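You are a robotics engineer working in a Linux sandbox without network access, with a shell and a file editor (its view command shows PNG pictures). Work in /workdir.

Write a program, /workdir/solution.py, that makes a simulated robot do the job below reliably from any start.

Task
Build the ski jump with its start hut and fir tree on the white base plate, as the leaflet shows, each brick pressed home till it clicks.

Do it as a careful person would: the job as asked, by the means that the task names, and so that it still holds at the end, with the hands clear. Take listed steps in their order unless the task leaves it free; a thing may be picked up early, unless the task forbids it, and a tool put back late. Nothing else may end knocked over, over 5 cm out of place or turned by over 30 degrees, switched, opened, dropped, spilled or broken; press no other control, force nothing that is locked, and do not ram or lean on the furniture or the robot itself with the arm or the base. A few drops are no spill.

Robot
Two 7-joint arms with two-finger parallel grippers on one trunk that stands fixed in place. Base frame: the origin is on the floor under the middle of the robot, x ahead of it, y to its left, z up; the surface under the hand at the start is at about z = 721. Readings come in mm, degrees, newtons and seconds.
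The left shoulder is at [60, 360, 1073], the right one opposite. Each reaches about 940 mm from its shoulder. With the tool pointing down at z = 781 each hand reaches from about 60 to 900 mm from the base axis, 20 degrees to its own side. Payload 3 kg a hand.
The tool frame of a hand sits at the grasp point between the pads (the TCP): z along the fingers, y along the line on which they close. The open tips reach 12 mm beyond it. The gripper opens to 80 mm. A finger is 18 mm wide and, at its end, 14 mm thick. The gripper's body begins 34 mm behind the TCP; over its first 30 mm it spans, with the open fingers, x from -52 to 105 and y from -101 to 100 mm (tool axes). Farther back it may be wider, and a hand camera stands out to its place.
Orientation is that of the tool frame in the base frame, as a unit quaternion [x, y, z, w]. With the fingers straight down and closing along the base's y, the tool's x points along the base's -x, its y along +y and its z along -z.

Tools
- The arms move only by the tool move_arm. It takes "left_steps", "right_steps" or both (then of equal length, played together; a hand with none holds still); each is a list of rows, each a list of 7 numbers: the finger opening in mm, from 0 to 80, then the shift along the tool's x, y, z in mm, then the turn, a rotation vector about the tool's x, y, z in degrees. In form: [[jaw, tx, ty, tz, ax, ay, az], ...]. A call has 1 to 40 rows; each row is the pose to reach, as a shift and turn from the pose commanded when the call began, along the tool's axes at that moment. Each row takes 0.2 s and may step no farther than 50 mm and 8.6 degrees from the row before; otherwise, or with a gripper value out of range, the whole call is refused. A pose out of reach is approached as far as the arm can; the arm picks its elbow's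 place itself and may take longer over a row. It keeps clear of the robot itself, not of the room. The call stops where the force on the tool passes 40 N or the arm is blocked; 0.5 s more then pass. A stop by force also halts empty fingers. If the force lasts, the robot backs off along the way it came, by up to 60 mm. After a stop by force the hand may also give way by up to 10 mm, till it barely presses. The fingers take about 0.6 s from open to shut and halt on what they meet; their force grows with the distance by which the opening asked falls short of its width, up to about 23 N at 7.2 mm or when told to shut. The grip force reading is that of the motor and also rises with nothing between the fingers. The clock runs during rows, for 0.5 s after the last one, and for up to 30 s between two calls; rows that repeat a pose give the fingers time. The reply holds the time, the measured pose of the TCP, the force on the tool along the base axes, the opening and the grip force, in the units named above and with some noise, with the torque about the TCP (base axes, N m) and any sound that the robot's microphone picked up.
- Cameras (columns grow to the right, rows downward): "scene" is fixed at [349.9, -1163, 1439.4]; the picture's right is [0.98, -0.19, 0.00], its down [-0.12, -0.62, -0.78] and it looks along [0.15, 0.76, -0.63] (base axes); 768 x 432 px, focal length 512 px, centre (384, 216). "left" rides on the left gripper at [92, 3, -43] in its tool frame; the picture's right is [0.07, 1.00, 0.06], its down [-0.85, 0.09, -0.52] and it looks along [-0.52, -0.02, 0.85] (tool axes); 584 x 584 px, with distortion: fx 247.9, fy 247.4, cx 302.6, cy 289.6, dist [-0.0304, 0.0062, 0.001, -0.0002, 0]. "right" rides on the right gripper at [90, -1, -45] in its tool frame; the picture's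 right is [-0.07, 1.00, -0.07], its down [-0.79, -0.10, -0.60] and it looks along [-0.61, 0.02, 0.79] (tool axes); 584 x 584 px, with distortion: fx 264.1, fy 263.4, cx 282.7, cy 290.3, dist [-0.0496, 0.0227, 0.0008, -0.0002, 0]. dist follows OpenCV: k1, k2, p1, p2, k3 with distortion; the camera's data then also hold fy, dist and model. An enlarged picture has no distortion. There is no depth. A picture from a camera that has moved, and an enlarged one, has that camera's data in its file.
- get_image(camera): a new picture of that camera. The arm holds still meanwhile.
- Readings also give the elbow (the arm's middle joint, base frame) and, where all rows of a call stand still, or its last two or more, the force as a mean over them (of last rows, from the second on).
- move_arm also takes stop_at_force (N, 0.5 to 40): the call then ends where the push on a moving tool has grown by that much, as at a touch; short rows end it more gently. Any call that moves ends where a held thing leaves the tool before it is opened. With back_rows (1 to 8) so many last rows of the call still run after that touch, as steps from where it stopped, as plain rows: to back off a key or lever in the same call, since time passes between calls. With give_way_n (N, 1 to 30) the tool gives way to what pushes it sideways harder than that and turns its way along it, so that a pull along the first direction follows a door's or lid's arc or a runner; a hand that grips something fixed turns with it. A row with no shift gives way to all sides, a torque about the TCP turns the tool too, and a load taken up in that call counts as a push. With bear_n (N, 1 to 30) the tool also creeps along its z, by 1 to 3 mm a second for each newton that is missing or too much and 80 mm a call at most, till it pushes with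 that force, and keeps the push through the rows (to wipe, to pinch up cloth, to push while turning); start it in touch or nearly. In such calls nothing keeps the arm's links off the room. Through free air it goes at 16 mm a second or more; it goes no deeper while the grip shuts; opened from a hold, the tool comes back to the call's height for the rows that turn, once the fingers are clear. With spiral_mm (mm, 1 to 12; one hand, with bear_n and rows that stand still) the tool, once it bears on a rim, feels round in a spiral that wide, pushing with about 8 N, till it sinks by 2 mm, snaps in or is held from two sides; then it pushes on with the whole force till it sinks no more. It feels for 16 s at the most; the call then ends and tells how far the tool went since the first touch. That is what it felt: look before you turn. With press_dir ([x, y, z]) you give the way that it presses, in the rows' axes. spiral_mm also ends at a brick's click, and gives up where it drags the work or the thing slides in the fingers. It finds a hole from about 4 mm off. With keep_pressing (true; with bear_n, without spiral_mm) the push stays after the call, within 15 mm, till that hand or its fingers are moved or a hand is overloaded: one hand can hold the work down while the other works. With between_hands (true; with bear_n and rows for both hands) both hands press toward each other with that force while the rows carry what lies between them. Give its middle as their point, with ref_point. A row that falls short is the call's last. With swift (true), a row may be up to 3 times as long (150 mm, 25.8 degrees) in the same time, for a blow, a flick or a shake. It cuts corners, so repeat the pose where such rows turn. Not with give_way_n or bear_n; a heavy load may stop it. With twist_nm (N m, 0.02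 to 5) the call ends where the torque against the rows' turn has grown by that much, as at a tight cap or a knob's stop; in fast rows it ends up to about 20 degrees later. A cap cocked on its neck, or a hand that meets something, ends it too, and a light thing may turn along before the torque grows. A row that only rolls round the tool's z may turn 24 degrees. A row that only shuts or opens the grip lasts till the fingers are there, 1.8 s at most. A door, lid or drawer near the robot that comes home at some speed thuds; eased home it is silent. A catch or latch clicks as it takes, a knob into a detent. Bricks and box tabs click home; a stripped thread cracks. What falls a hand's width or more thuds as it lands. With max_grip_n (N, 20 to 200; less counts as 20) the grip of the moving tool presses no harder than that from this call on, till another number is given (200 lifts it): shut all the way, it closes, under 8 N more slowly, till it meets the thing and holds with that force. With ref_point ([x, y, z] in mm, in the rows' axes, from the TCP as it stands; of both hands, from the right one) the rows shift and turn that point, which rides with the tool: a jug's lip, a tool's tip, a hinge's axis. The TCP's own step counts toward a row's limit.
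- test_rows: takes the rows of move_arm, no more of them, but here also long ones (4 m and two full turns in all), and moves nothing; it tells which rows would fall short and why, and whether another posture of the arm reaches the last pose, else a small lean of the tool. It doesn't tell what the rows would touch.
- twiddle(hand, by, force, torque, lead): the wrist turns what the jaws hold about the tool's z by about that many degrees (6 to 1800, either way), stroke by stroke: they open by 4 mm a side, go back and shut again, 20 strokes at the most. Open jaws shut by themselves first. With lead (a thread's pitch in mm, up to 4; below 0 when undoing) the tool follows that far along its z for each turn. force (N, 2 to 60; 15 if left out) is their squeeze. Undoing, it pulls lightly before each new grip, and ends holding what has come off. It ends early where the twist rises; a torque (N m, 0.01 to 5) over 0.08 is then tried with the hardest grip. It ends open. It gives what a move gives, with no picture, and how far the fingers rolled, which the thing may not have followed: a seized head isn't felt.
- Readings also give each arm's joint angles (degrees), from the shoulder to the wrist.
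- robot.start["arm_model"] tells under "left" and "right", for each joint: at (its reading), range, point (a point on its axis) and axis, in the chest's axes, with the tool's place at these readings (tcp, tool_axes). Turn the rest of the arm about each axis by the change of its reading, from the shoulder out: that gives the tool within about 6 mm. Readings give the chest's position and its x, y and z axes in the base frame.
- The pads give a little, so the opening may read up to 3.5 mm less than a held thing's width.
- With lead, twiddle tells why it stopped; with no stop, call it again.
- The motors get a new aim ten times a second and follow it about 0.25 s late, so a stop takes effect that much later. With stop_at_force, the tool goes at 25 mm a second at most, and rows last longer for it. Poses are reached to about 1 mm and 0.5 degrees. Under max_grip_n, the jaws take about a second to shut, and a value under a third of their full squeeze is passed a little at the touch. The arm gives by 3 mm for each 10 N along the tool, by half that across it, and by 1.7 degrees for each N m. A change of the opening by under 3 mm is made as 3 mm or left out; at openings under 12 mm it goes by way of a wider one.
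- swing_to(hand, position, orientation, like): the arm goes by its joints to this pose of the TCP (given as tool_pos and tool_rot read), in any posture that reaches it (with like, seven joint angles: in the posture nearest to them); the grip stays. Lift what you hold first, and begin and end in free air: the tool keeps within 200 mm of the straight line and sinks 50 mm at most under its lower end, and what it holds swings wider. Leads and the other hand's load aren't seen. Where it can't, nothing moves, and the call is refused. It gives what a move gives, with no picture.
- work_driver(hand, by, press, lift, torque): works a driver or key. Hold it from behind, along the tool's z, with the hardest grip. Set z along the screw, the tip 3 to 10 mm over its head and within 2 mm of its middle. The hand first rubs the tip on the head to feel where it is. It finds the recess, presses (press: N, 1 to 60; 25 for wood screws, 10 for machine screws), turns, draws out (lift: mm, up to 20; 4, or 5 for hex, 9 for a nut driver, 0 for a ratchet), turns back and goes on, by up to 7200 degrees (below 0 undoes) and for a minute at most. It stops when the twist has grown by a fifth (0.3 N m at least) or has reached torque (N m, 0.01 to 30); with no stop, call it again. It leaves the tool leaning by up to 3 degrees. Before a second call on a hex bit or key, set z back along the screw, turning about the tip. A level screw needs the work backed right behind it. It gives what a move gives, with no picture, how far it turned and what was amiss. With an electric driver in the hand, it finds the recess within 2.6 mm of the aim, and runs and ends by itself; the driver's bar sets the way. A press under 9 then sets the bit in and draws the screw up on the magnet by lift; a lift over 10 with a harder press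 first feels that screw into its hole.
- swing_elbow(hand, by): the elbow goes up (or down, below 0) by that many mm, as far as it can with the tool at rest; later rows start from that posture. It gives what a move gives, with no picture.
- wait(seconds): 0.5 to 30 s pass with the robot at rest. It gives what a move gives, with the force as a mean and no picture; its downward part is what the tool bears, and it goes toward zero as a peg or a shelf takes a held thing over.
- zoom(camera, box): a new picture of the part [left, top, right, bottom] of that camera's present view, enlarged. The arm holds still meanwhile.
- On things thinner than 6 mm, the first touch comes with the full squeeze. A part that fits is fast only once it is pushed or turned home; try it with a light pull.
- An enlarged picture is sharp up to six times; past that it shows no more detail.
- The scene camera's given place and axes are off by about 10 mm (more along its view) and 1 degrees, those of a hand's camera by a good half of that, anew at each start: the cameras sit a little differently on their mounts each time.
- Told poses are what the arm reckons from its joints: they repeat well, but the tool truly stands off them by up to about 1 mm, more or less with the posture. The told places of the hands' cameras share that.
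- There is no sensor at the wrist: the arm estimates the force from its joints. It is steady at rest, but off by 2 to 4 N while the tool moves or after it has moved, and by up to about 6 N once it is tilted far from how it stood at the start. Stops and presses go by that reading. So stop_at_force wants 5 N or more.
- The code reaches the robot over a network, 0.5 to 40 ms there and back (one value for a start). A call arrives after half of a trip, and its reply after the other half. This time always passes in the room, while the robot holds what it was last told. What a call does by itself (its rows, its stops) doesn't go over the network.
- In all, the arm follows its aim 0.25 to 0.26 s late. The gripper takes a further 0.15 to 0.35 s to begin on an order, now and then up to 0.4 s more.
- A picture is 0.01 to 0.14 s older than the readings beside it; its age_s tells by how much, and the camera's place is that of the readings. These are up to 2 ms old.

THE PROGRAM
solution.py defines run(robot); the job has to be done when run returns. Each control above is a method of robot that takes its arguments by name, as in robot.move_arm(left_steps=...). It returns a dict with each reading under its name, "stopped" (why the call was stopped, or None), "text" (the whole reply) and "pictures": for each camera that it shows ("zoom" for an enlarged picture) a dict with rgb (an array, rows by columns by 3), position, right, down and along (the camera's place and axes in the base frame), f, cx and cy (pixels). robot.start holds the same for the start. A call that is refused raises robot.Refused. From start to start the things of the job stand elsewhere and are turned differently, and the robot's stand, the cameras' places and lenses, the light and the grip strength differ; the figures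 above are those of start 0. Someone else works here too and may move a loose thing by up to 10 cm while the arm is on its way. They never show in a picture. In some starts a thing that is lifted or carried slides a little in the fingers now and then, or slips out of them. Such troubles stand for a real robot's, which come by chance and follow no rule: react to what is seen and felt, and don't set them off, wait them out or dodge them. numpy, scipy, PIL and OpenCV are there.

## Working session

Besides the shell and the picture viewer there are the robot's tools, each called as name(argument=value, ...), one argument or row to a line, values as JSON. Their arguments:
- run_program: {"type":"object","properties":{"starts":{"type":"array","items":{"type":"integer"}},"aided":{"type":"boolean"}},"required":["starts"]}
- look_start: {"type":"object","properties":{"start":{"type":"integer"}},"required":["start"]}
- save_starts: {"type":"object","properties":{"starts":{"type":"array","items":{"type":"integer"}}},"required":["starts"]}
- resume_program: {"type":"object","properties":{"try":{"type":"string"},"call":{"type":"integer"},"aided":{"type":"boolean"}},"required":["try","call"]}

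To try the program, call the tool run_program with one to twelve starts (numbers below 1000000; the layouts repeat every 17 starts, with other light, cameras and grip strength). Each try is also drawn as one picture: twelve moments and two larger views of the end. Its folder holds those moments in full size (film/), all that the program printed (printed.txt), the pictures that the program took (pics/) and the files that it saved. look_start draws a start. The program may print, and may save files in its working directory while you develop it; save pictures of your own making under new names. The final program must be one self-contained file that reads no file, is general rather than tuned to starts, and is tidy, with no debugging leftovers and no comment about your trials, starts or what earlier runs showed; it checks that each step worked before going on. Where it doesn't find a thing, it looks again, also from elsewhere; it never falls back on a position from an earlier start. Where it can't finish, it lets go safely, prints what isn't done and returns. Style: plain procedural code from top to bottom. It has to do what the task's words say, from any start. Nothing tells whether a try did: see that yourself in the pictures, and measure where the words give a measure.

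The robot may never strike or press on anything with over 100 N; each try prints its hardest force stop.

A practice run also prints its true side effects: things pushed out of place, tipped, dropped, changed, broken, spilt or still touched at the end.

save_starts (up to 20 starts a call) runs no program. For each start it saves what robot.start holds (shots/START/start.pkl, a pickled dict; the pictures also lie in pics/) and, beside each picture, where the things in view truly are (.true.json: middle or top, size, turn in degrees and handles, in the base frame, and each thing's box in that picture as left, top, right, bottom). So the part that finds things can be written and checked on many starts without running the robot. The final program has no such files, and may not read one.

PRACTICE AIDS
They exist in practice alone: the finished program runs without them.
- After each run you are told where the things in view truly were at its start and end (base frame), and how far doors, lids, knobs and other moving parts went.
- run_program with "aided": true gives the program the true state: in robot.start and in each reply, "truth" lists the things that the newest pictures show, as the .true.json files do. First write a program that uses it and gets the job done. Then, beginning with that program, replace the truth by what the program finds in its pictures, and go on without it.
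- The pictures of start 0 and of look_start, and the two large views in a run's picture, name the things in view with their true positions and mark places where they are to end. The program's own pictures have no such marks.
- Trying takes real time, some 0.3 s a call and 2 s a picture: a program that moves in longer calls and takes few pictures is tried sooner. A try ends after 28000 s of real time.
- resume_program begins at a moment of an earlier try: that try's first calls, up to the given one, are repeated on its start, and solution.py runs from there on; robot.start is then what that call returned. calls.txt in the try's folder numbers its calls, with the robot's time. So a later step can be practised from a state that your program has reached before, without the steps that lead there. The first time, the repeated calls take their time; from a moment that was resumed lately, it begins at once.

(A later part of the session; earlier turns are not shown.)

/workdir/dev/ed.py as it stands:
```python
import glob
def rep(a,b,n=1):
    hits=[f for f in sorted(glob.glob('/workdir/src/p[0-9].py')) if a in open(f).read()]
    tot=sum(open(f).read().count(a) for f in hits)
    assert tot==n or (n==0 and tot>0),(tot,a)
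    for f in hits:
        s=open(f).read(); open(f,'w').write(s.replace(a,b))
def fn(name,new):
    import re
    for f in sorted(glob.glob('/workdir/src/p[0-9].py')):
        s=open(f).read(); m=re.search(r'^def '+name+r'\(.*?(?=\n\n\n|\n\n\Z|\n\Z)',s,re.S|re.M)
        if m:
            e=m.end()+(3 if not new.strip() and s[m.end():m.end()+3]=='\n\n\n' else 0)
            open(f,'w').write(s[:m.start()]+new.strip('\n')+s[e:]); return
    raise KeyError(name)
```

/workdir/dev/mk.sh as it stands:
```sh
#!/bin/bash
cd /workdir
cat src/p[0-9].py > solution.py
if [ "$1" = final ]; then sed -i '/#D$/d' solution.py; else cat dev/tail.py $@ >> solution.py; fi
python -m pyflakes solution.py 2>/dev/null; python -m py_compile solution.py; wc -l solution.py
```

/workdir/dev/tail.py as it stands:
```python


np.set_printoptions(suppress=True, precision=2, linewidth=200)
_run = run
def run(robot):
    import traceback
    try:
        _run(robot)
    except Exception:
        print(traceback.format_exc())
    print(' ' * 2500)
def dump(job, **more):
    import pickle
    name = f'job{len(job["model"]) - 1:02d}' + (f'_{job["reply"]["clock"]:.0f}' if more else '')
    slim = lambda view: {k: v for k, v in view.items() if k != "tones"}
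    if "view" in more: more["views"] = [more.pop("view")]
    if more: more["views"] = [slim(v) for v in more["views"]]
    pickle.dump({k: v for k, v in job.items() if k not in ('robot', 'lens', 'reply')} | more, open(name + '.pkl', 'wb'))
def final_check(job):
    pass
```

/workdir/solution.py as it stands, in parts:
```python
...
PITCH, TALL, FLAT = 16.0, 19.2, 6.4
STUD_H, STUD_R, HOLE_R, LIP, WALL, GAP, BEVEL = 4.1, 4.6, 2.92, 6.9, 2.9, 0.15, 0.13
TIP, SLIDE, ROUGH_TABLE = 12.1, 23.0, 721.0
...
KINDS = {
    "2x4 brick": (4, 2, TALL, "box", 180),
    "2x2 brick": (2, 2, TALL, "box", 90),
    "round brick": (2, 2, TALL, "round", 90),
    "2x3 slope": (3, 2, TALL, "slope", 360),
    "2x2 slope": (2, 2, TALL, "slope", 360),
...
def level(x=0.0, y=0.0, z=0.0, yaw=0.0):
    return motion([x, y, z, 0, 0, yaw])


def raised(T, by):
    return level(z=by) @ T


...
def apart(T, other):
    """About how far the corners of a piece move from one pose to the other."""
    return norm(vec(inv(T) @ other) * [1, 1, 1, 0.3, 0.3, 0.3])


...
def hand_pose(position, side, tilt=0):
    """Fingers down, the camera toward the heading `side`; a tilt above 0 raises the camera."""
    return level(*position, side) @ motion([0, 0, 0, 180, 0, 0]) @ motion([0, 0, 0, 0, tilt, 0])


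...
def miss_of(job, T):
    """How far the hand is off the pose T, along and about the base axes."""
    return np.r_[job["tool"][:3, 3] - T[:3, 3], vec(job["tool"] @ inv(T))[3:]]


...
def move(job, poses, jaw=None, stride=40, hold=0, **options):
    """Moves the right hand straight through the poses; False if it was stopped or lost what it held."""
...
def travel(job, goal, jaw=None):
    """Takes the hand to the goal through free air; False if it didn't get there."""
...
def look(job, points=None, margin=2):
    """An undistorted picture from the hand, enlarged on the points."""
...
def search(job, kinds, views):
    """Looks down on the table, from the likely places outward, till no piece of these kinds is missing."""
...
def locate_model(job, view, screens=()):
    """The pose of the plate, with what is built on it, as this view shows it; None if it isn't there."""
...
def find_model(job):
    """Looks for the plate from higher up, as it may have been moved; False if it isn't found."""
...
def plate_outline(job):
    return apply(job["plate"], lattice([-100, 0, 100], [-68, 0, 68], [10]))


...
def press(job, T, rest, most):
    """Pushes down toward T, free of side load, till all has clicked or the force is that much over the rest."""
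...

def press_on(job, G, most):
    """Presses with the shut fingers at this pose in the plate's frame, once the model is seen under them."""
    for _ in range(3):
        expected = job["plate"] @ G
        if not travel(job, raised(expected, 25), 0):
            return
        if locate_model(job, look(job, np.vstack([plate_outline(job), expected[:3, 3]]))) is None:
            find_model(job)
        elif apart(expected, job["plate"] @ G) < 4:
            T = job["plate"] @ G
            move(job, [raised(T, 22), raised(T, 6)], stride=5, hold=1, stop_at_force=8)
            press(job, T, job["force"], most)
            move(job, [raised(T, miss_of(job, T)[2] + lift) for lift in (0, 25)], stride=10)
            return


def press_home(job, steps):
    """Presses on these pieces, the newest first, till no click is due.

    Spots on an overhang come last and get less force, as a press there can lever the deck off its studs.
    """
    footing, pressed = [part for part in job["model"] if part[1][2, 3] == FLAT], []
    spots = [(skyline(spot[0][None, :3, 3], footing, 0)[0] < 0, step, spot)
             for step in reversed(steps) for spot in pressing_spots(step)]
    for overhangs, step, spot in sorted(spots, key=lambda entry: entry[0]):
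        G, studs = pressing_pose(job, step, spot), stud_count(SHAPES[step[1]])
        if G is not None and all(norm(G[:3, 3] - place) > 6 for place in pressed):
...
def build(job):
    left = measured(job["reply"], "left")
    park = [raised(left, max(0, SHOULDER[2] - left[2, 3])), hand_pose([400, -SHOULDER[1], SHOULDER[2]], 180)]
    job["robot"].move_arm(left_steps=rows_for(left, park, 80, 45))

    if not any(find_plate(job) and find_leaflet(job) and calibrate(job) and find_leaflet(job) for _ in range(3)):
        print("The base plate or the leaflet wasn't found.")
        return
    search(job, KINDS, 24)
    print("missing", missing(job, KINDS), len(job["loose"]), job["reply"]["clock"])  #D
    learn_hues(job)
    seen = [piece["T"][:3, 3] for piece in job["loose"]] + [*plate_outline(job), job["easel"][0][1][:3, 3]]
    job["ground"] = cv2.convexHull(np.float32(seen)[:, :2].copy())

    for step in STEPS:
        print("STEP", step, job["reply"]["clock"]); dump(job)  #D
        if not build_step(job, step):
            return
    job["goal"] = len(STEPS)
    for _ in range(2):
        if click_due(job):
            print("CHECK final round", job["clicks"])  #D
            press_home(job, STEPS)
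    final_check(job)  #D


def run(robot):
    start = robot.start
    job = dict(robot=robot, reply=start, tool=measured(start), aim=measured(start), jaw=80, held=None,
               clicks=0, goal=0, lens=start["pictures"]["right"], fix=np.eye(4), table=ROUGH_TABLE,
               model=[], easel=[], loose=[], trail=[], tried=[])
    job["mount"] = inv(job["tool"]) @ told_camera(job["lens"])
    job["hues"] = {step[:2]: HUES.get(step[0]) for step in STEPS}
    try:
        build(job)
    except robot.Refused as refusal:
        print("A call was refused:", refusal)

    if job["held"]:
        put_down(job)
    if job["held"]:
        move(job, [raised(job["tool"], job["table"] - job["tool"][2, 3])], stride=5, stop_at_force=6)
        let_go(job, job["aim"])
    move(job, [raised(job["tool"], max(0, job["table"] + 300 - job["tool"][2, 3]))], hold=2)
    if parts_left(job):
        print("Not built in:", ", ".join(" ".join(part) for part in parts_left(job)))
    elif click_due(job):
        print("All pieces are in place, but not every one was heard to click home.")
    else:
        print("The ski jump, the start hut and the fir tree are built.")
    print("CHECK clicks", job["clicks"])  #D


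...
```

```bash
cd /workdir && for s in 131 133 134 136 141; do echo == $s; grep -B7 -A3 'STOP.*limit' runs/040_start$s/printed.txt | sed 's/  */ /g' | cut -c1-260; done; dev/lg 040_start141 6
```

```text
== 131
 model [ 0.16 0.36 0.22 0.25 -0.14 -0.07] 0.49 280 1139
 press 4.2 [-0.16 0.39 4.02 -0.15 -0.2 0.33] [0.2 0.1 0. ]
 press 2.4 [-0.16 0.39 3.92 -0.15 -0.2 0.33] [-1.3 -0.2 3.9]
 press 0.6 [ 0.04 0.49 3.92 -0.15 -0.2 0.33] [-2.2 -0.3 6.1]
 press -1.2 [ 0.34 0.49 3.62 -0.2 -0.43 0.33] [-0.9 0.2 8.8]
 press -3.0 [ 0.54 0.49 1.32 -0.2 -0.43 0.33] [-0.7 0.6 7.3]
 heard click 
 STOP 657.5 stopped in row 1 (right hand): the force on the tool passed its limit at 40 N (the readings are from after the stop); the commanded pose is now the measured one [ 715.7 -293.3 763.8] [ 0. -1. 0.9]
 press 0.9 [ 1.04 0.69 0.92 -0.06 -0.34 0.21] [ 0.6 0.9 -0.7]
 model [ 0.93 2.94 -0.07 0.1 0.01 1.19] 0.65 387 1531
 seated [-0.33 0.02 -0.41 -0.02 -0.24 0.05] 0.74
== 133
 press 2.4 [0.26 1.14 3.5 0.08 0.14 0.01] [-0.6 1.5 0.9]
 press 0.6 [0.36 1.14 3.4 0.11 0.03 0.01] [-1.5 1.3 4.7]
 press -1.2 [ 0.56 1.44 3.3 -0.03 0.11 0.01] [-2.2 -1.2 8.9]
 press -3.0 [ 0.46 1.34 3.3 -0. -0. 0.01] [-2.1 1.2 11.7]
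 press -4.8 [ 0.56 1.44 3. -0. -0. 0.01] [-3.2 -1.2 15.9]
 press -6.6 [ 0.36 1.34 2.9 -0.08 -0.14 0.01] [-3.1 -0.5 19.9]
 heard click 
 STOP 202.6 stopped in row 1 (right hand): the force on the tool passed its limit at 40 N (the readings are from after the stop); the commanded pose is now the measured one [ 539.8 -327.1 784.3] [-0.1 2.6 3.2]
 press 0.3 [ 0.36 1.74 0.3 -0.11 -0.03 0.01] [ 0.5 1.2 -0.9]
 model [ 0.37 0.04 0.26 0.02 -0.08 0.02] 0.77 235 1408
 seated [-0.04 0.18 -0.24 -0.27 0.03 0.11] 0.82
== 134
 press 2.4 [ 0.52 0.42 3.96 0.1 -0.05 -0.09] [-1.4 -0.6 3.6]
 press 0.6 [ 0.42 0.52 3.96 -0. 0. -0.09] [-2.6 -0.6 7.2]
 press -1.2 [ 0.62 0.52 3.96 -0.05 -0.1 -0.09] [-1.3 -0.6 10.8]
 press -3.0 [ 0.62 0.52 3.96 -0.05 -0.1 -0.09] [-3.5 -0.6 15.6]
 press -4.8 [ 0.72 0.52 3.96 -0.05 -0.1 -0.09] [-5.3 -0.7 20. ]
 press -6.6 [ 0.62 0.52 3.86 -0.01 -0.26 -0.09] [-3.8 -0.7 21.6]
 heard click 
 STOP 99.9 stopped in row 1 (right hand): the force on the tool passed its limit at 40 N (the readings are from after the stop); the commanded pose is now the measured one [ 604.2 -376.8 751.7] [1. 1.1 1.2]
 press 1.1 [ 0.12 0.72 1.06 -0.05 -0.1 -0.09] [1.7 0.7 0. ]
 model [ 0.25 0.08 -0.07 -0.06 0.03 0.09] 0.62 148 1328
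 seated [ 0.8 0.01 -0.62 -0.05 -0.56 -0.24] 0.7
== 136
 model [-0.2 0.12 0.33 0.13 -0.07 -0.04] 0.59 338 1197
 press 4.2 [ 1.16 1.13 3.36 0.26 0. -0.01] [ 0.3 -0.2 0.4]
 press 2.4 [ 1.26 1.03 3.26 0.21 -0.1 -0.01] [-1.2 0. 4.4]
 press 0.6 [ 1.36 1.03 3.26 0.21 -0.1 -0.01] [-2.5 0.2 8.4]
 press -1.2 [ 1.46 0.93 1.06 0.21 -0.1 -0.01] [-1.5 -1.3 8.7]
 press -3.0 [ 1.46 0.93 0.86 0.16 -0.2 -0.01] [-0.9 0. 9.8]
 heard click 
 STOP 593.3 stopped in row 1 (right hand): the force on the tool passed its limit at 40 N (the readings are from after the stop); the commanded pose is now the measured one [ 623.7 -466.5 770. ] [-2.9 0.8 2.2]
 press 0.4 [1.76 0.83 0.36 0.15 0.05 0.09] [-1. -0.1 1.6]
 model [ 0.57 -0.04 -0.03 0. -0.11 -0.1 ] 0.77 443 1464
 seated [-0.19 -0.02 -0.2 -0.02 0.29 0.03] 0.83
== 141
 at [ 664. -443. 795.] off [-1.6 0.1 -0.8 -0.1 0.1 -0. ] tw 83 [ -22. 36. 14. 113. -15. 33. -118.]
 model [-0.13 -0.08 -0.01 0.18 -0.05 -0.07] 0.56 316 1143
 press 4.2 [-1.23 0.12 4.99 0. -0. 0.02] [-0.7 0.1 2.5]
 press 2.4 [-1.13 0.12 4.89 0. -0. 0.02] [-2.1 0.3 6.4]
 press 0.6 [-1.13 0.22 4.89 -0.12 -0.2 0.02] [-1.1 0.3 9.3]
 press -1.2 [-1.33 0.02 3.29 -0.12 -0.2 0.02] [-1.7 -0.3 9.3]
 heard click 
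 STOP 746.0 stopped in row 1 (right hand): the force on the tool passed its limit at 41 N (the readings are from after the stop); the commanded pose is now the measured one [ 664.4 -443.2 772.9] [-0.6 -2.2 -0.3]
 press 1.8 [-1.23 0.02 1.79 0. -0. 0.02] [-0.8 -0.8 -0.6]
 model [ 0.12 0.58 -0.18 0.15 -0.08 0.18] 0.84 468 1479
 seated [-0.13 -0.03 -0.14 -0.1 0.04 0.04] 0.87
STEP ('blue', 'tile', 9.5, 2, 0, 90) 252.9
 take tile [ 343.89 -273.91 722.91 0. 0. 121.39] twist -30 cost 2.65 jaw 46 up [ 0. 0. -1.]
 seen [ 0.67 0.46 -0.07 0. 0. -0.5 ] 0.85 41 17
 down [-0.02 0.84 0.24 0.03 -0.11 0.04] [ 0.8 -3.3 1.4]
 shut 30.9 30.7 [ 0.7 -3.2 1.4]
 model [-0.51 0.11 0.07 0.14 -0.1 0.01] 0.89 191 842
 free [ 0.15 0.59 -0.59 0.89 -0.47 -0.7 ] 0.9
 in hand [ 0.16 -0.13 -0.21 0.23 -0. 0.01] 0.85 1
 slack -1.4 side 0 twist 89 [-58.3, 47.8, 43.9, 114.7, -52.8, 40.1, -100.8]
 steer [-0.04 0.11 6.03 -0.12 -0.06 -0.09] [ 2. -2.1 0.2]
 dab [-0.04 0.21 2.93 -0.12 -0.06 -0.09] [ 0.6 -1.6 4.6] aim [ 0.02 -0.06]
 press -4.1 [-0.14 0.31 2.93 -0.27 -0.1 -0.09] [-2.5 -1. 15.2]
 model [-1.08 -0.11 -0.36 0.15 -0.1 0.17] 0.9 200 821
 free [-0.02 0.72 -0.39 0.68 -0.36 -0.53] 0.9
 in hand [ 0.02 0.02 -0.02 0.15 -0.01 0.02] 0.86 1
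 slack -1.4 side 0 twist 89 [-57.6, 47.0, 43.1, 115.3, -52.9, 39.0, -100.3]
 steer [-0.15 0.52 5.46 0.02 0.03 -0.34] [ 0.3 -1.7 -0.4]
 dab [-0.15 0.62 3.06 0.01 0.03 0.17] [-1.1 -1.9 4.8] aim [ 0.08 -0.26]
 press -2.8 [0.05 0.62 3.06 0.01 0.03 0.17] [-1.8 -0.3 13.3]
 model [-1.14 -0.07 0.01 0.14 -0.08 0.34] 0.89 193 825
 free [-0.04 0.75 -0.41 0.55 -0.46 -0.72] 0.91
 in hand [-0. 0.03 -0.01 0.1 -0. 0.02] 0.87 1
 slack -1.4 side 0 twist 90 [-58.1, 47.2, 43.6, 115.5, -53.6, 39.2, -100.3]
 steer [-0.33 0.37 5.96 0.08 0.06 -0.16] [ 1.1 -1.1 -1.6]
 dab [-0.23 0.37 3.26 0.08 0.06 -0.06] [-0.5 -2.2 4.2] aim [ 0.16 -0.19]
 press -3.5 [-0.03 0.37 3.26 0.08 0.06 -0.06] [-2.4 0.9 14.6]
 model [-0.95 -0.32 0.14 0.17 -0.1 -0.11] 0.9 188 824
 free [-0.08 0.87 -0.48 0.51 -0.29 -0.5 ] 0.9
 in hand [-0.01 0.03 -0.01 0.07 0.02 0.01] 0.87 1
 slack -1.4 side 0 twist 90 [-57.6, 46.9, 43.1, 115.6, -53.0, 38.9, -100.5]
 steer [-0.28 0.53 5.8 0.14 0.14 -0.04] [-0.3 -1.7 -1.4]
 dab [ 0.12 0.53 3.1 0.14 0.14 -0.04] [-1.8 -1.5 3.4] aim [ 0.14 -0.27]
 press -4.1 [ 0.22 0.53 3.1 -0.02 0.1 0.06] [-3.1 0.1 15.6]
 model [-0.33 -0.07 -0.01 0.14 -0.1 0.07] 0.91 185 836
 free [-0.04 0.73 -0.42 0.38 -0.37 -0.6 ] 0.9
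 in hand [-0.01 0.03 -0.02 0.04 0. 0.01] 0.88 1
 slack -1.4 side 0 twist 89 [-58.1, 47.1, 43.6, 115.8, -53.6, 39.1, -100.1]
 steer [-0.69 0.22 5.48 0.18 0.15 -0.09] [ 0.9 -1.1 -0.5]
 dab [-0.59 0.02 3.38 0.18 0.15 0.01] [-0.8 -1.8 4.7] aim [ 0.34 -0.11]
 press -3.9 [-0.09 0.02 3.38 0.18 0.15 0.01] [-2.6 -0.6 14.1]
 model [-0.74 0.24 0.01 0.14 -0.09 0.06] 0.89 188 832
 free [-0.01 0.7 -0.39 0.34 -0.44 -0.72] 0.91
 in hand [-0.01 0.04 -0.02 0.03 0.01 0. ] 0.88 1
 slack -1.4 side 0 twist 89 [-57.6, 46.8, 43.1, 115.8, -53.0, 38.8, -100.4]
 steer [-0.45 -0.25 5.86 0.2 0.16 -0.15] [ 0.7 -2.7 -0.3]
 dab [-0.15 0.55 3.06 0.2 0.16 -0.05] [-0.3 -2.3 3.4] aim [0.22 0.13]
 press -4.4 [ 0.25 0.55 3.06 0.05 0.12 -0.05] [-2.8 0.2 14.8]
 model [-1.75 -0.23 -0.14 0.16 -0.09 -0. ] 0.89 189 821
 free [-0. 0.62 -0.35 0.31 -0.44 -0.71] 0.9
 in hand [ 0.03 0.04 -0.03 0.03 0.01 0. ] 0.88 1
 slack -1.4 side 0 twist 89 [-57.9, 46.9, 43.5, 115.9, -53.4, 38.9, -100.1]
 steer [-0.59 -0.12 5.98 0.21 0.19 -0.15] [ 1.5 -2. -1.2]
 dab [-0.19 0.48 4.18 -0.21 -0.09 0.1 ] [-1.7 -1.6 6.4] aim [0.29 0.06]
 free [ 0.01 0.24 -0.12 0.19 -0.07 0.01] 0.87
 in hand [ 0.01 0.03 -0. 0.04 -0.03 0.02] 0.87 1
 dab [ 0.01 0.38 4.08 0.09 -0.26 0.11] [-1.8 -1.3 4.5] aim [ 0.39 -0.18]
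 free [-0. 0.15 -0.08 0.12 0.05 0.13] 0.88
 in hand [ 0. 0.03 -0.01 0.02 -0.02 0.01] 0.87 1
 dab [-0.09 -0.12 4.18 0.09 -0.26 0.11] [-2.4 -0.2 4.6] aim [ 0.38 -0.38]
 press -3.6 [-0.11 0.02 4.06 0.01 -0.31 0.15] [-4.8 0.1 14.5]
 put down [ 461.87 -320.37 722.91 0. 0. 30.11] up 1.0 [ 0.02 0. -1. ]
 free [-0.04 0.47 -0.27 -0.06 -0.56 -0.68] 0.91
 in hand [-0.01 0.09 -0.04 -0.1 -0.06 0.03] 0.9 1
 unload [-1.3 0.1 1.4]
 take tile [ 461.87 -320.37 722.91 0. 0. 30.11] twist 70 cost 2.45 jaw 46 up [ 0. 0. -1.]
 seen [ 0.01 0.68 0. 0. 0. -0.01] 0.95 50 26
 down [-0.38 0.18 0.01 0.16 0.04 -0.05] [ 0.8 -1.1 0.2]
 shut 30.9 30.9 [ 0.8 -1.1 0.3]
 model [ 0.24 0.51 0.35 0.16 -0.07 0.04] 0.89 183 849
 free [ 0.15 1.09 -0.6 1.03 -0.28 -0.58] 0.88
 in hand [ 0.16 -0.03 0.01 0.21 0.02 0. ] 0.84 1
 slack -1.2 side 0 twist 89 [-57.7, 46.8, 43.3, 116.0, -52.6, 38.9, -100.7]
 steer [-0.43 0.24 6.16 0.29 0.09 -0.01] [-0.6 -3.2 1.5]
 dab [-0.53 0.14 2.96 -0.35 -0.34 -0.01] [-2.2 -2.7 5.7] aim [ 0.21 -0.12]
 press -3.8 [-0.43 0.14 2.86 -0.39 -0.19 -0.16] [-2.1 0.6 13.7]
 model [-0.62 -0.06 -0.22 0.17 -0.1 0.07] 0.9 193 860
 free [ 0.05 0.84 -0.45 0.73 -0.05 -0.2 ] 0.89
 in hand [ 0.07 0.03 -0. 0.15 0.04 0. ] 0.87 1
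 slack -1.3 side 0 twist 90 [-57.0, 46.2, 42.7, 116.1, -52.2, 38.7, -100.6]
 steer [-0.35 0.36 5.96 -0.17 -0.1 -0.08] [ 0.4 -0.9 0.3]
 dab [-0.35 0.26 2.86 -0.17 -0.1 -0.08] [-1.1 -1.4 5.1] aim [ 0.17 -0.18]
 press -4.0 [-0.25 0.36 2.86 -0.27 -0.05 -0.08] [-1.8 -0.5 13.9]
 model [-1.32 -0.06 -0.13 0.19 -0.09 -0.1 ] 0.89 191 833
 free [-0.01 0.69 -0.38 0.55 0.01 -0.05] 0.88
 in hand [-0. 0.04 -0.01 0.11 0.03 0. ] 0.87 1
 slack -1.3 side 0 twist 89 [-57.2, 46.4, 42.9, 116.2, -52.8, 38.7, -100.3]
 steer [-0.58 -0.12 5.58 -0.05 -0.17 0.03] [ 0.5 -1.8 0.7]
 dab [-0.48 0.48 3.38 -0.15 -0.11 0.03] [-1.6 -1.7 5.4] aim [0.29 0.06]
 press -3.9 [-0.38 0.48 3.28 -0.25 -0.06 0.02] [-1.8 0.1 13.2]
 model [-1.38 -0.78 0.23 0.16 -0.1 -0.02] 0.88 184 823
 free [ 0. 0.58 -0.32 0.42 0.09 0.13] 0.88
 in hand [ 0.06 0.04 -0.02 0.08 0.02 0.01] 0.87 1
 slack -1.3 side 0 twist 89 [-56.7, 46.0, 42.4, 116.5, -52.5, 38.2, -100.3]
 steer [-0.7 -0.15 5.6 -0.04 -0.23 0.15] [ 0.1 -1.8 0. ]
 dab [-0.5 0.65 3. -0.04 -0.23 0.15] [-1.5 -2.5 5.3] aim [0.35 0.07]
 press -2.8 [-0.4 0.65 2.9 -0.22 0.14 0.15] [-3.9 -0.2 13.1]
 model [-1.23 -0.32 -0.12 0.16 -0.1 0.05] 0.9 185 826
 free [-0.06 0.48 -0.27 0.31 0.13 0.22] 0.88
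 in hand [ 0.01 0.03 -0.02 0.05 0.01 0.02] 0.87 1
 slack -1.2 side 0 twist 89 [-57.2, 45.9, 42.8, 116.9, -53.2, 38.0, -99.7]
 steer [-0.58 0.33 5.99 -0.18 0.18 0.12] [-0.6 -2. -1.1]
 dab [ 0.32 0.43 4.49 -0.18 0.18 0.02] [-3.5 -1.3 5.9] aim [ 0.29 -0.16]
 free [-0.09 0.57 -0.31 0.35 0.06 0.01] 0.9
 in hand [-0.03 0.06 -0.02 0.05 0.02 -0. ] 0.89 1
 dab [-0.58 0.23 2.89 0.26 -0.2 0.12] [-2.8 -1.6 4.7] aim [ 0.13 -0.38]
 press -3.5 [-0.32 0.25 2.77 0.09 -0.05 0.12] [-2.7 0.7 15.6]
 model [-1.46 0.24 -0.15 0.18 -0.11 -0.03] 0.9 190 827
 free [ 0. 0.17 -1.27 -0.11 0.15 0.23] 0.89
 in hand [ 0.11 -0.43 -0.85 -0.07 -0.01 0.01] 0.89 1
 slack -0.4 side 0 twist 89 [-57.0, 45.5, 42.4, 117.2, -52.5, 37.3, -100.1]
 steer [-0.15 0.75 6.48 0.03 -0.07 0.17] [ 2.1 -3.2 0.2]
 dab [-0.25 0.35 3.38 0.03 -0.07 0.17] [-0.1 -2.6 5.3] aim [ 0.08 -0.38]
 press -4.6 [ 0.05 0.25 2.38 -0.02 0.08 0.17] [-2.6 1.1 13.7]
 unload [ 1.6 -2.6 -0.4]
 model [-1.09 -0.12 -0.08 0.15 -0.12 -0.06] 0.85 216 1113
 seated [-0.06 0.29 1.52 0.99 0.36 0.17] 0.9
 PRESS ('blue', 'tile') [ 54.26 -32. 27.78] False 1 410.6
 model [-0.35 -0.13 0.23 0.17 0.08 -0.03] 0.91 289 1356
 press 0.6 [-0.02 0.92 3.1 0.03 -0.22 0.08] [-1.7 1.1 5.4]
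 heard click 
 press -1.2 [-0.02 0.62 1.6 0.03 -0.22 0.08] [-2.1 0.9 5.6]
 model [0.06 0.01 0.07 0.15 0.08 0. ] 0.91 340 1438
 seated [-0.03 0.18 0.62 -3.09 0.17 0.15] 0.97
```

```bash
cd /workdir && dev/ck 040 039 | sed 's/([^)]*)//g'; for d in runs/039* runs/040*; do echo $d $(dev/lg $(basename $d) 6 | grep -E 'dab|press|slack|seated|PRESS' | head -8| awk '/slack/{printf "S%s ", $2} /dab/{gsub(/\[/,""); printf "d%s ", $4} / press/{gsub(/\[/,""); printf "p%s ", $5} /seated/{gsub(/\[/,""); printf "seat%s ", $4}'); done
```

```text
039_start120 0:-0.1 1:-0.0 2:0.2 3:0.2 4:0.1 5:0.3 6:0.2 7:0.2 8:-0.2 9:-0.3 10:-0.0 11:0.1 12:-0.1 13:0.1 14:-0.0 15:-0.1 16:0.5 17:0.1 18:-0.1
039_start121 0:0.5 1:-0.3 2:-0.2 3:-0.2 4:0.2 5:-0.4 6:0.8 7:-0.1 8:0.4 9:0.1 10:0.4 11:0.0 12:-0.5,popmodel,1.0 13:0.0 14:0.4 15:0.3 16:0.8 17:-0.0 18:-0.5
039_start122 0:0.1 1:-0.3 2:0.3 3:-0.2 4:0.5 5:-0.0 6:-0.4 7:-0.1 8:0.1 9:0.2 10:0.5 11:-0.1 12:0.3 13:-0.1 14:0.2 15:0.3 16:3.3,0.1 17:0.2 18:-0.0
039_start123 0:-0.3 1:0.0 2:0.0 3:-0.3 4:-0.4 5:-0.2 6:-0.2 7:-0.5 8:0.2 9:-0.4 10:-0.1 11:-0.1 12:-0.2 13:0.1 14:-0.5 15:-0.2 16:0.4 17:-0.0 18:-0.3
039_start124 0:0.2 1:0.2 2:1.2 3:-0.1 4:0.4 5:-0.6 6:0.7 7:-0.2 8:1.2 9:0.0 10:-0.0 11:-0.4 12:-0.2 13:1.5 14:-0.5 15:-0.0 16:1.3 17:-0.5 18:-0.5
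039_start125 0:-0.3 1:-0.2 2:-0.1 3:-0.3 4:0.2 5:-0.1 6:0.8 7:-0.0 8:-0.2 9:-0.1,popmodel,1.3 10:0.2 11:-0.1 12:0.1 13:0.0 14:0.3 15:-0.5 16:1.2 17:0.1 18:-0.2
039_start126 0:0.1 1:0.1 2:0.3 3:0.0 4:0.2 5:0.3 6:0.4 7:-0.1 8:1.3 9:-0.2 10:-0.2 11:0.0 12:0.3 13:0.3 14:0.3 15:0.4 16:0.9 17:0.1 18:0.1
039_start127 0:-0.1 1:-0.3 2:0.6 3:-0.1 4:0.2 5:-0.1 6:0.3 7:0.0 8:0.6 9:0.1 10:-0.1 11:0.2 12:-0.1 13:-0.5 14:-0.2 15:-0.4 16:0.3 17:-0.3 18:-0.2
039_start128 0:-0.1 1:0.0 2:0.3 3:-0.0 4:-0.4 5:0.1 6:-0.1 7:0.0 8:-0.1 9:0.4 10:-0.1 11:-0.2 12:0.4 13:-0.6 14:-0.1 15:-0.1 16:0.5 17:0.0 18:-0.1
039_start129 0:-0.5 1:-0.1 2:-0.1 3:0.1 4:-0.3 5:0.2 6:-0.3 7:-0.3 8:0.2 9:0.3 10:-0.1 11:-0.3 12:0.1 13:0.3 14:-0.2 15:-0.2 16:pop,shut,0.2 17:0.1 18:0.0,-0.0
039_start130 0:0.5 1:-0.1 2:0.2 3:0.1 4:0.2 5:-0.3 6:0.1 7:-0.1 8:-0.4 9:0.1,model 10:0.1 11:0.3 12:-0.2 13:0.1 14:-0.2 15:0.0 16:0.5 17:-0.1 18:-0.3
039_start132 0:0.9 1:-0.2 2:0.6 3:-0.2 4:-0.1 5:-0.3 6:0.2 7:-0.4 8:1.2 9:0.3 10:0.4 11:-0.3 12:-0.8 13:0.7 14:0.4 15:0.4 16:popshut,0.1 17:-0.1 18:-0.3,0.4
040_start122 0:1.0 1:-0.1 2:-0.2 3:0.2 4:0.3 5:0.2 6:0.8 7:0.0 8:1.3 9:-0.1 10:-0.1 11:-0.1 12:0.2 13:0.5 14:0.1 15:0.7 16:1.5 17:0.1 18:-0.1
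040_start131 0:0.7 1:-0.7 2:0.5 3:-0.7 4:-0.6 5:-0.0 6:0.6 7:-0.0 8:0.2 9:0.5 10:0.2 11:-0.6 12:-0.0 13:0.4 14:0.3 15:0.3 16:0.9 17:0.1 18:-0.2
040_start133 0:-0.6 1:-0.5 2:0.3 3:-0.2 4:-0.3 5:-0.2 6:-0.3 7:0.1 8:-0.2 9:-0.1,popmodel,0.0 10:-0.1 11:0.3 12:-0.1 13:-0.3 14:-0.5 15:0.2 16:0.1 17:0.3 18:0.0
040_start134 0:1.1 1:-0.2 2:1.4 3:-0.2 4:-0.2 5:-1.3 6:0.9 7:-0.3 8:0.6 9:0.8 10:0.1 11:-0.1 12:1.1 13:0.9 14:-0.2 15:0.9 16:1.1 17:0.3 18:-0.5
040_start135 0:-0.2 1:-0.1 2:-0.1 3:0.1 4:0.1 5:0.1 6:0.8 7:-0.2 8:-0.0 9:-0.5 10:0.3 11:-0.1 12:-0.4 13:1.5 14:-0.1 15:-0.2 16:0.8 17:-0.3 18:-0.3
040_start136 0:-0.3 1:-0.2 2:-0.1 3:-0.4 4:0.4 5:-0.3 6:0.3 7:0.1 8:-0.2 9:-0.2 10:0.0 11:0.2 12:-0.1 13:thudLOST,0.3 14:-0.1 15:0.4 16:0.4 17:0.1 18:-0.2
040_start137 0:0.4 1:-0.2 2:-0.3 3:-0.5 4:0.2 5:-0.3 6:-0.1 7:-0.3 8:1.0 9:-0.0 10:-0.2 11:-0.3 12:0.1 13:-0.2 14:-0.1 15:-0.1 16:-0.5 17:0.1 18:-0.1
040_start138 0:-0.6 1:0.1 2:-0.2 3:-0.0 4:-0.1 5:-0.4 6:-0.4 7:-0.4 8:-0.3 9:0.1 10:0.4 11:thudLOST,0.1 12:0.0 13:0.2 14:-0.2 15:0.5 16:-0.8 17:0.1 18:-0.3
040_start139 0:-0.1 1:-0.3 2:-0.3 3:0.1 4:-0.3 5:-0.0 6:-0.2 7:-0.1 8:0.3 9:0.3 10:0.2 11:-0.1 12:-0.5 13:-0.1 14:0.3 15:0.4 16:0.3 17:0.6 18:-0.3
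040_start140 0:-0.1 1:-0.2 2:1.4 3:-0.2 4:-0.3 5:-0.3 6:0.9 7:-0.2 8:1.2 9:-0.0,popmodel,0.7 10:-0.1 11:0.3 12:-0.1 13:-0.0 14:-0.2 15:0.1 16:1.1 17:0.0 18:-0.3
040_start141 0:0.3 1:0.1 2:0.1 3:-0.1 4:-0.1 5:-0.1 6:1.6 7:-0.1 8:2.2 9:0.3 10:-0.3 11:-0.3 12:-0.3 13:1.6 14:-0.8 15:0.1 16:1.8 17:0.1 18:-0.3
040_start142 0:-0.1 1:-0.9 2:-0.2 3:-0.2 4:-0.2 5:0.2 6:0.3 7:0.2 8:0.3 9:0.1,popmodel,0.4 10:0.3 11:-0.4 12:-0.1 13:-0.1 14:0.0 15:0.3 16:0.7 17:-0.1 18:-0.1
runs/039_start120 S-1.1 d2.67 p1.47 seat1.39 p1.26 p0.16 seat0.42
runs/039_start121 S-1.6 d3.19 p2.09 seat1.5 p2.18 p0.78 seat-0.47
runs/039_start122 S-3.3 S-2.7 S-2.3 S-2.1 d3.12 p1.72 seat1.25
runs/039_start123 S-0.6 d2.75 p0.35 seat0.75 p0.62 p-0.18 seat0.53
runs/039_start124 S-1.3 d2.23 p2.23 seat2.35 p1.51 p0.71 seat0.48
runs/039_start125 S-0.9 d3.6 d3.6 d3.6 p2.4 seat1.27 p1.48
runs/039_start126 S-2.8 S-1.7 d4.04 d2.74 p1.93 seat2.01 p1.23
runs/039_start127 S0.1 d3.33 p-0.07 seat0.19 p0.8 p0.3 seat0.39
runs/039_start128 S-1.5 d2.93 p1.53 seat1.2 p1.08 p-0.12 seat0.07
runs/039_start129 S-0.8 d2.66 p0.96 seat0.91 p1.01 p-0.29 seat0.44
runs/039_start130 S-2.3 S-1.3 d2.45 p1.45 seat1.44 p0.55 p0.05
runs/039_start132 S-1.8 d2.14 p2.14 seat0.62 p0.74 p0.24 seat-0.91
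runs/040_start122 S-0.9 d3.03 p1.83 seat0.97 p1.37 p0.77 seat-0.19
runs/040_start131 S-1.5 d3.01 p2.21 seat0.71 p0.88 p0.58 seat-0.63
runs/040_start133 S-1.3 d2.53 p0.83 seat1.12 p0.51 p-0.29 seat0.3
runs/040_start134 S-0.9 d3.91 d2.61 p1.33 seat0.68 p1.59 p0.89
runs/040_start135 S-2.3 S-1.5 d2.38 p2.38 seat2.36 p2.4 p0.8
runs/040_start136 S-1.4 d2.36 p1.56 seat1.25 p1.06 p0.26 seat-0.15
runs/040_start137 S-2.1 d3.17 p1.97 seat1.58 p0.43 p-0.07 seat0.64
runs/040_start138 S-0.8 d4.14 d3.04 p0.57 seat0.16 p0.4 p-0.4
runs/040_start139 S-0.8 d3.26 p1.06 seat0.47 p0.19 p-0.21 seat-0.01
runs/040_start140 S-1.5 d2.87 p2.27 seat2.04 p1.91 p0.91 seat0.58
runs/040_start141 S-1.4 d2.93 p2.93 S-1.4 d3.06 p3.06 S-1.4 d3.26
runs/040_start142 S-0.3 d2.84 p0.64 seat0.48 p0.85 p0.35 seat0.16
```

```bash
cd /workdir && cp -r src bak/src_041 && python - <<'E'
exec(open('/workdir/dev/ed.py').read())
fn('press_on','''def press_on(job, G, most):
    """Presses with the shut fingers at this pose in the plate's frame. Tells how far over it they ended, or None."""
    for _ in range(3):
        expected = job["plate"] @ G
        if not travel(job, raised(expected, 25), 0):
            break
        if locate_model(job, look(job, np.vstack([plate_outline(job), expected[:3, 3]]))) is None:
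            find_model(job)
        elif apart(expected, job["plate"] @ G) < 4:
            T = job["plate"] @ G
            move(job, [raised(T, 22), raised(T, 6)], stride=5, hold=1, stop_at_force=8)
            press(job, T, job["force"], most)
            over = miss_of(job, T)[2]
            move(job, [raised(T, over), raised(T, over + 25)], stride=10)
            return over
    return None


def feel_height(job):
    """Corrects the camera's height on the hand, which views tell poorly, by a light touch on the plate's studs."""
    over = press_on(job, hand_pose([0, 0, FLAT + STUD_H + TIP], 270), 8)
    print("CHECK felt", over)  #D
    if over is not None and abs(over) < 3.5:
        job.update(plate=raised(job["plate"], over), table=job["table"] + over,
                   fix=inv(job["mount"]) @ level(z=-over) @ job["mount"] @ job["fix"])
''')
rep('''    search(job, KINDS, 24)
''','''    feel_height(job)
    search(job, KINDS, 24)
''')
rep('clicks=0, goal=0,','clicks=0, goal=1,')
E
dev/mk.sh; sed -n '/^def press_on/,/^def press_home/p' solution.py
```

```text
1647 solution.py
def press_on(job, G, most):
    """Presses with the shut fingers at this pose in the plate's frame. Tells how far over it they ended, or None."""
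    for _ in range(3):
        expected = job["plate"] @ G
        if not travel(job, raised(expected, 25), 0):
            break
        if locate_model(job, look(job, np.vstack([plate_outline(job), expected[:3, 3]]))) is None:
            find_model(job)
        elif apart(expected, job["plate"] @ G) < 4:
            T = job["plate"] @ G
            move(job, [raised(T, 22), raised(T, 6)], stride=5, hold=1, stop_at_force=8)
            press(job, T, job["force"], most)
            over = miss_of(job, T)[2]
            move(job, [raised(T, over), raised(T, over + 25)], stride=10)
            return over
    return None


def feel_height(job):
    """Corrects the camera's height on the hand, which views tell poorly, by a light touch on the plate's studs."""
    over = press_on(job, hand_pose([0, 0, FLAT + STUD_H + TIP], 270), 8)
    print("CHECK felt", over)  #D
    if over is not None and abs(over) < 3.5:
        job.update(plate=raised(job["plate"], over), table=job["table"] + over,
                   fix=inv(job["mount"]) @ level(z=-over) @ job["mount"] @ job["fix"])


def press_home(job, steps):
```

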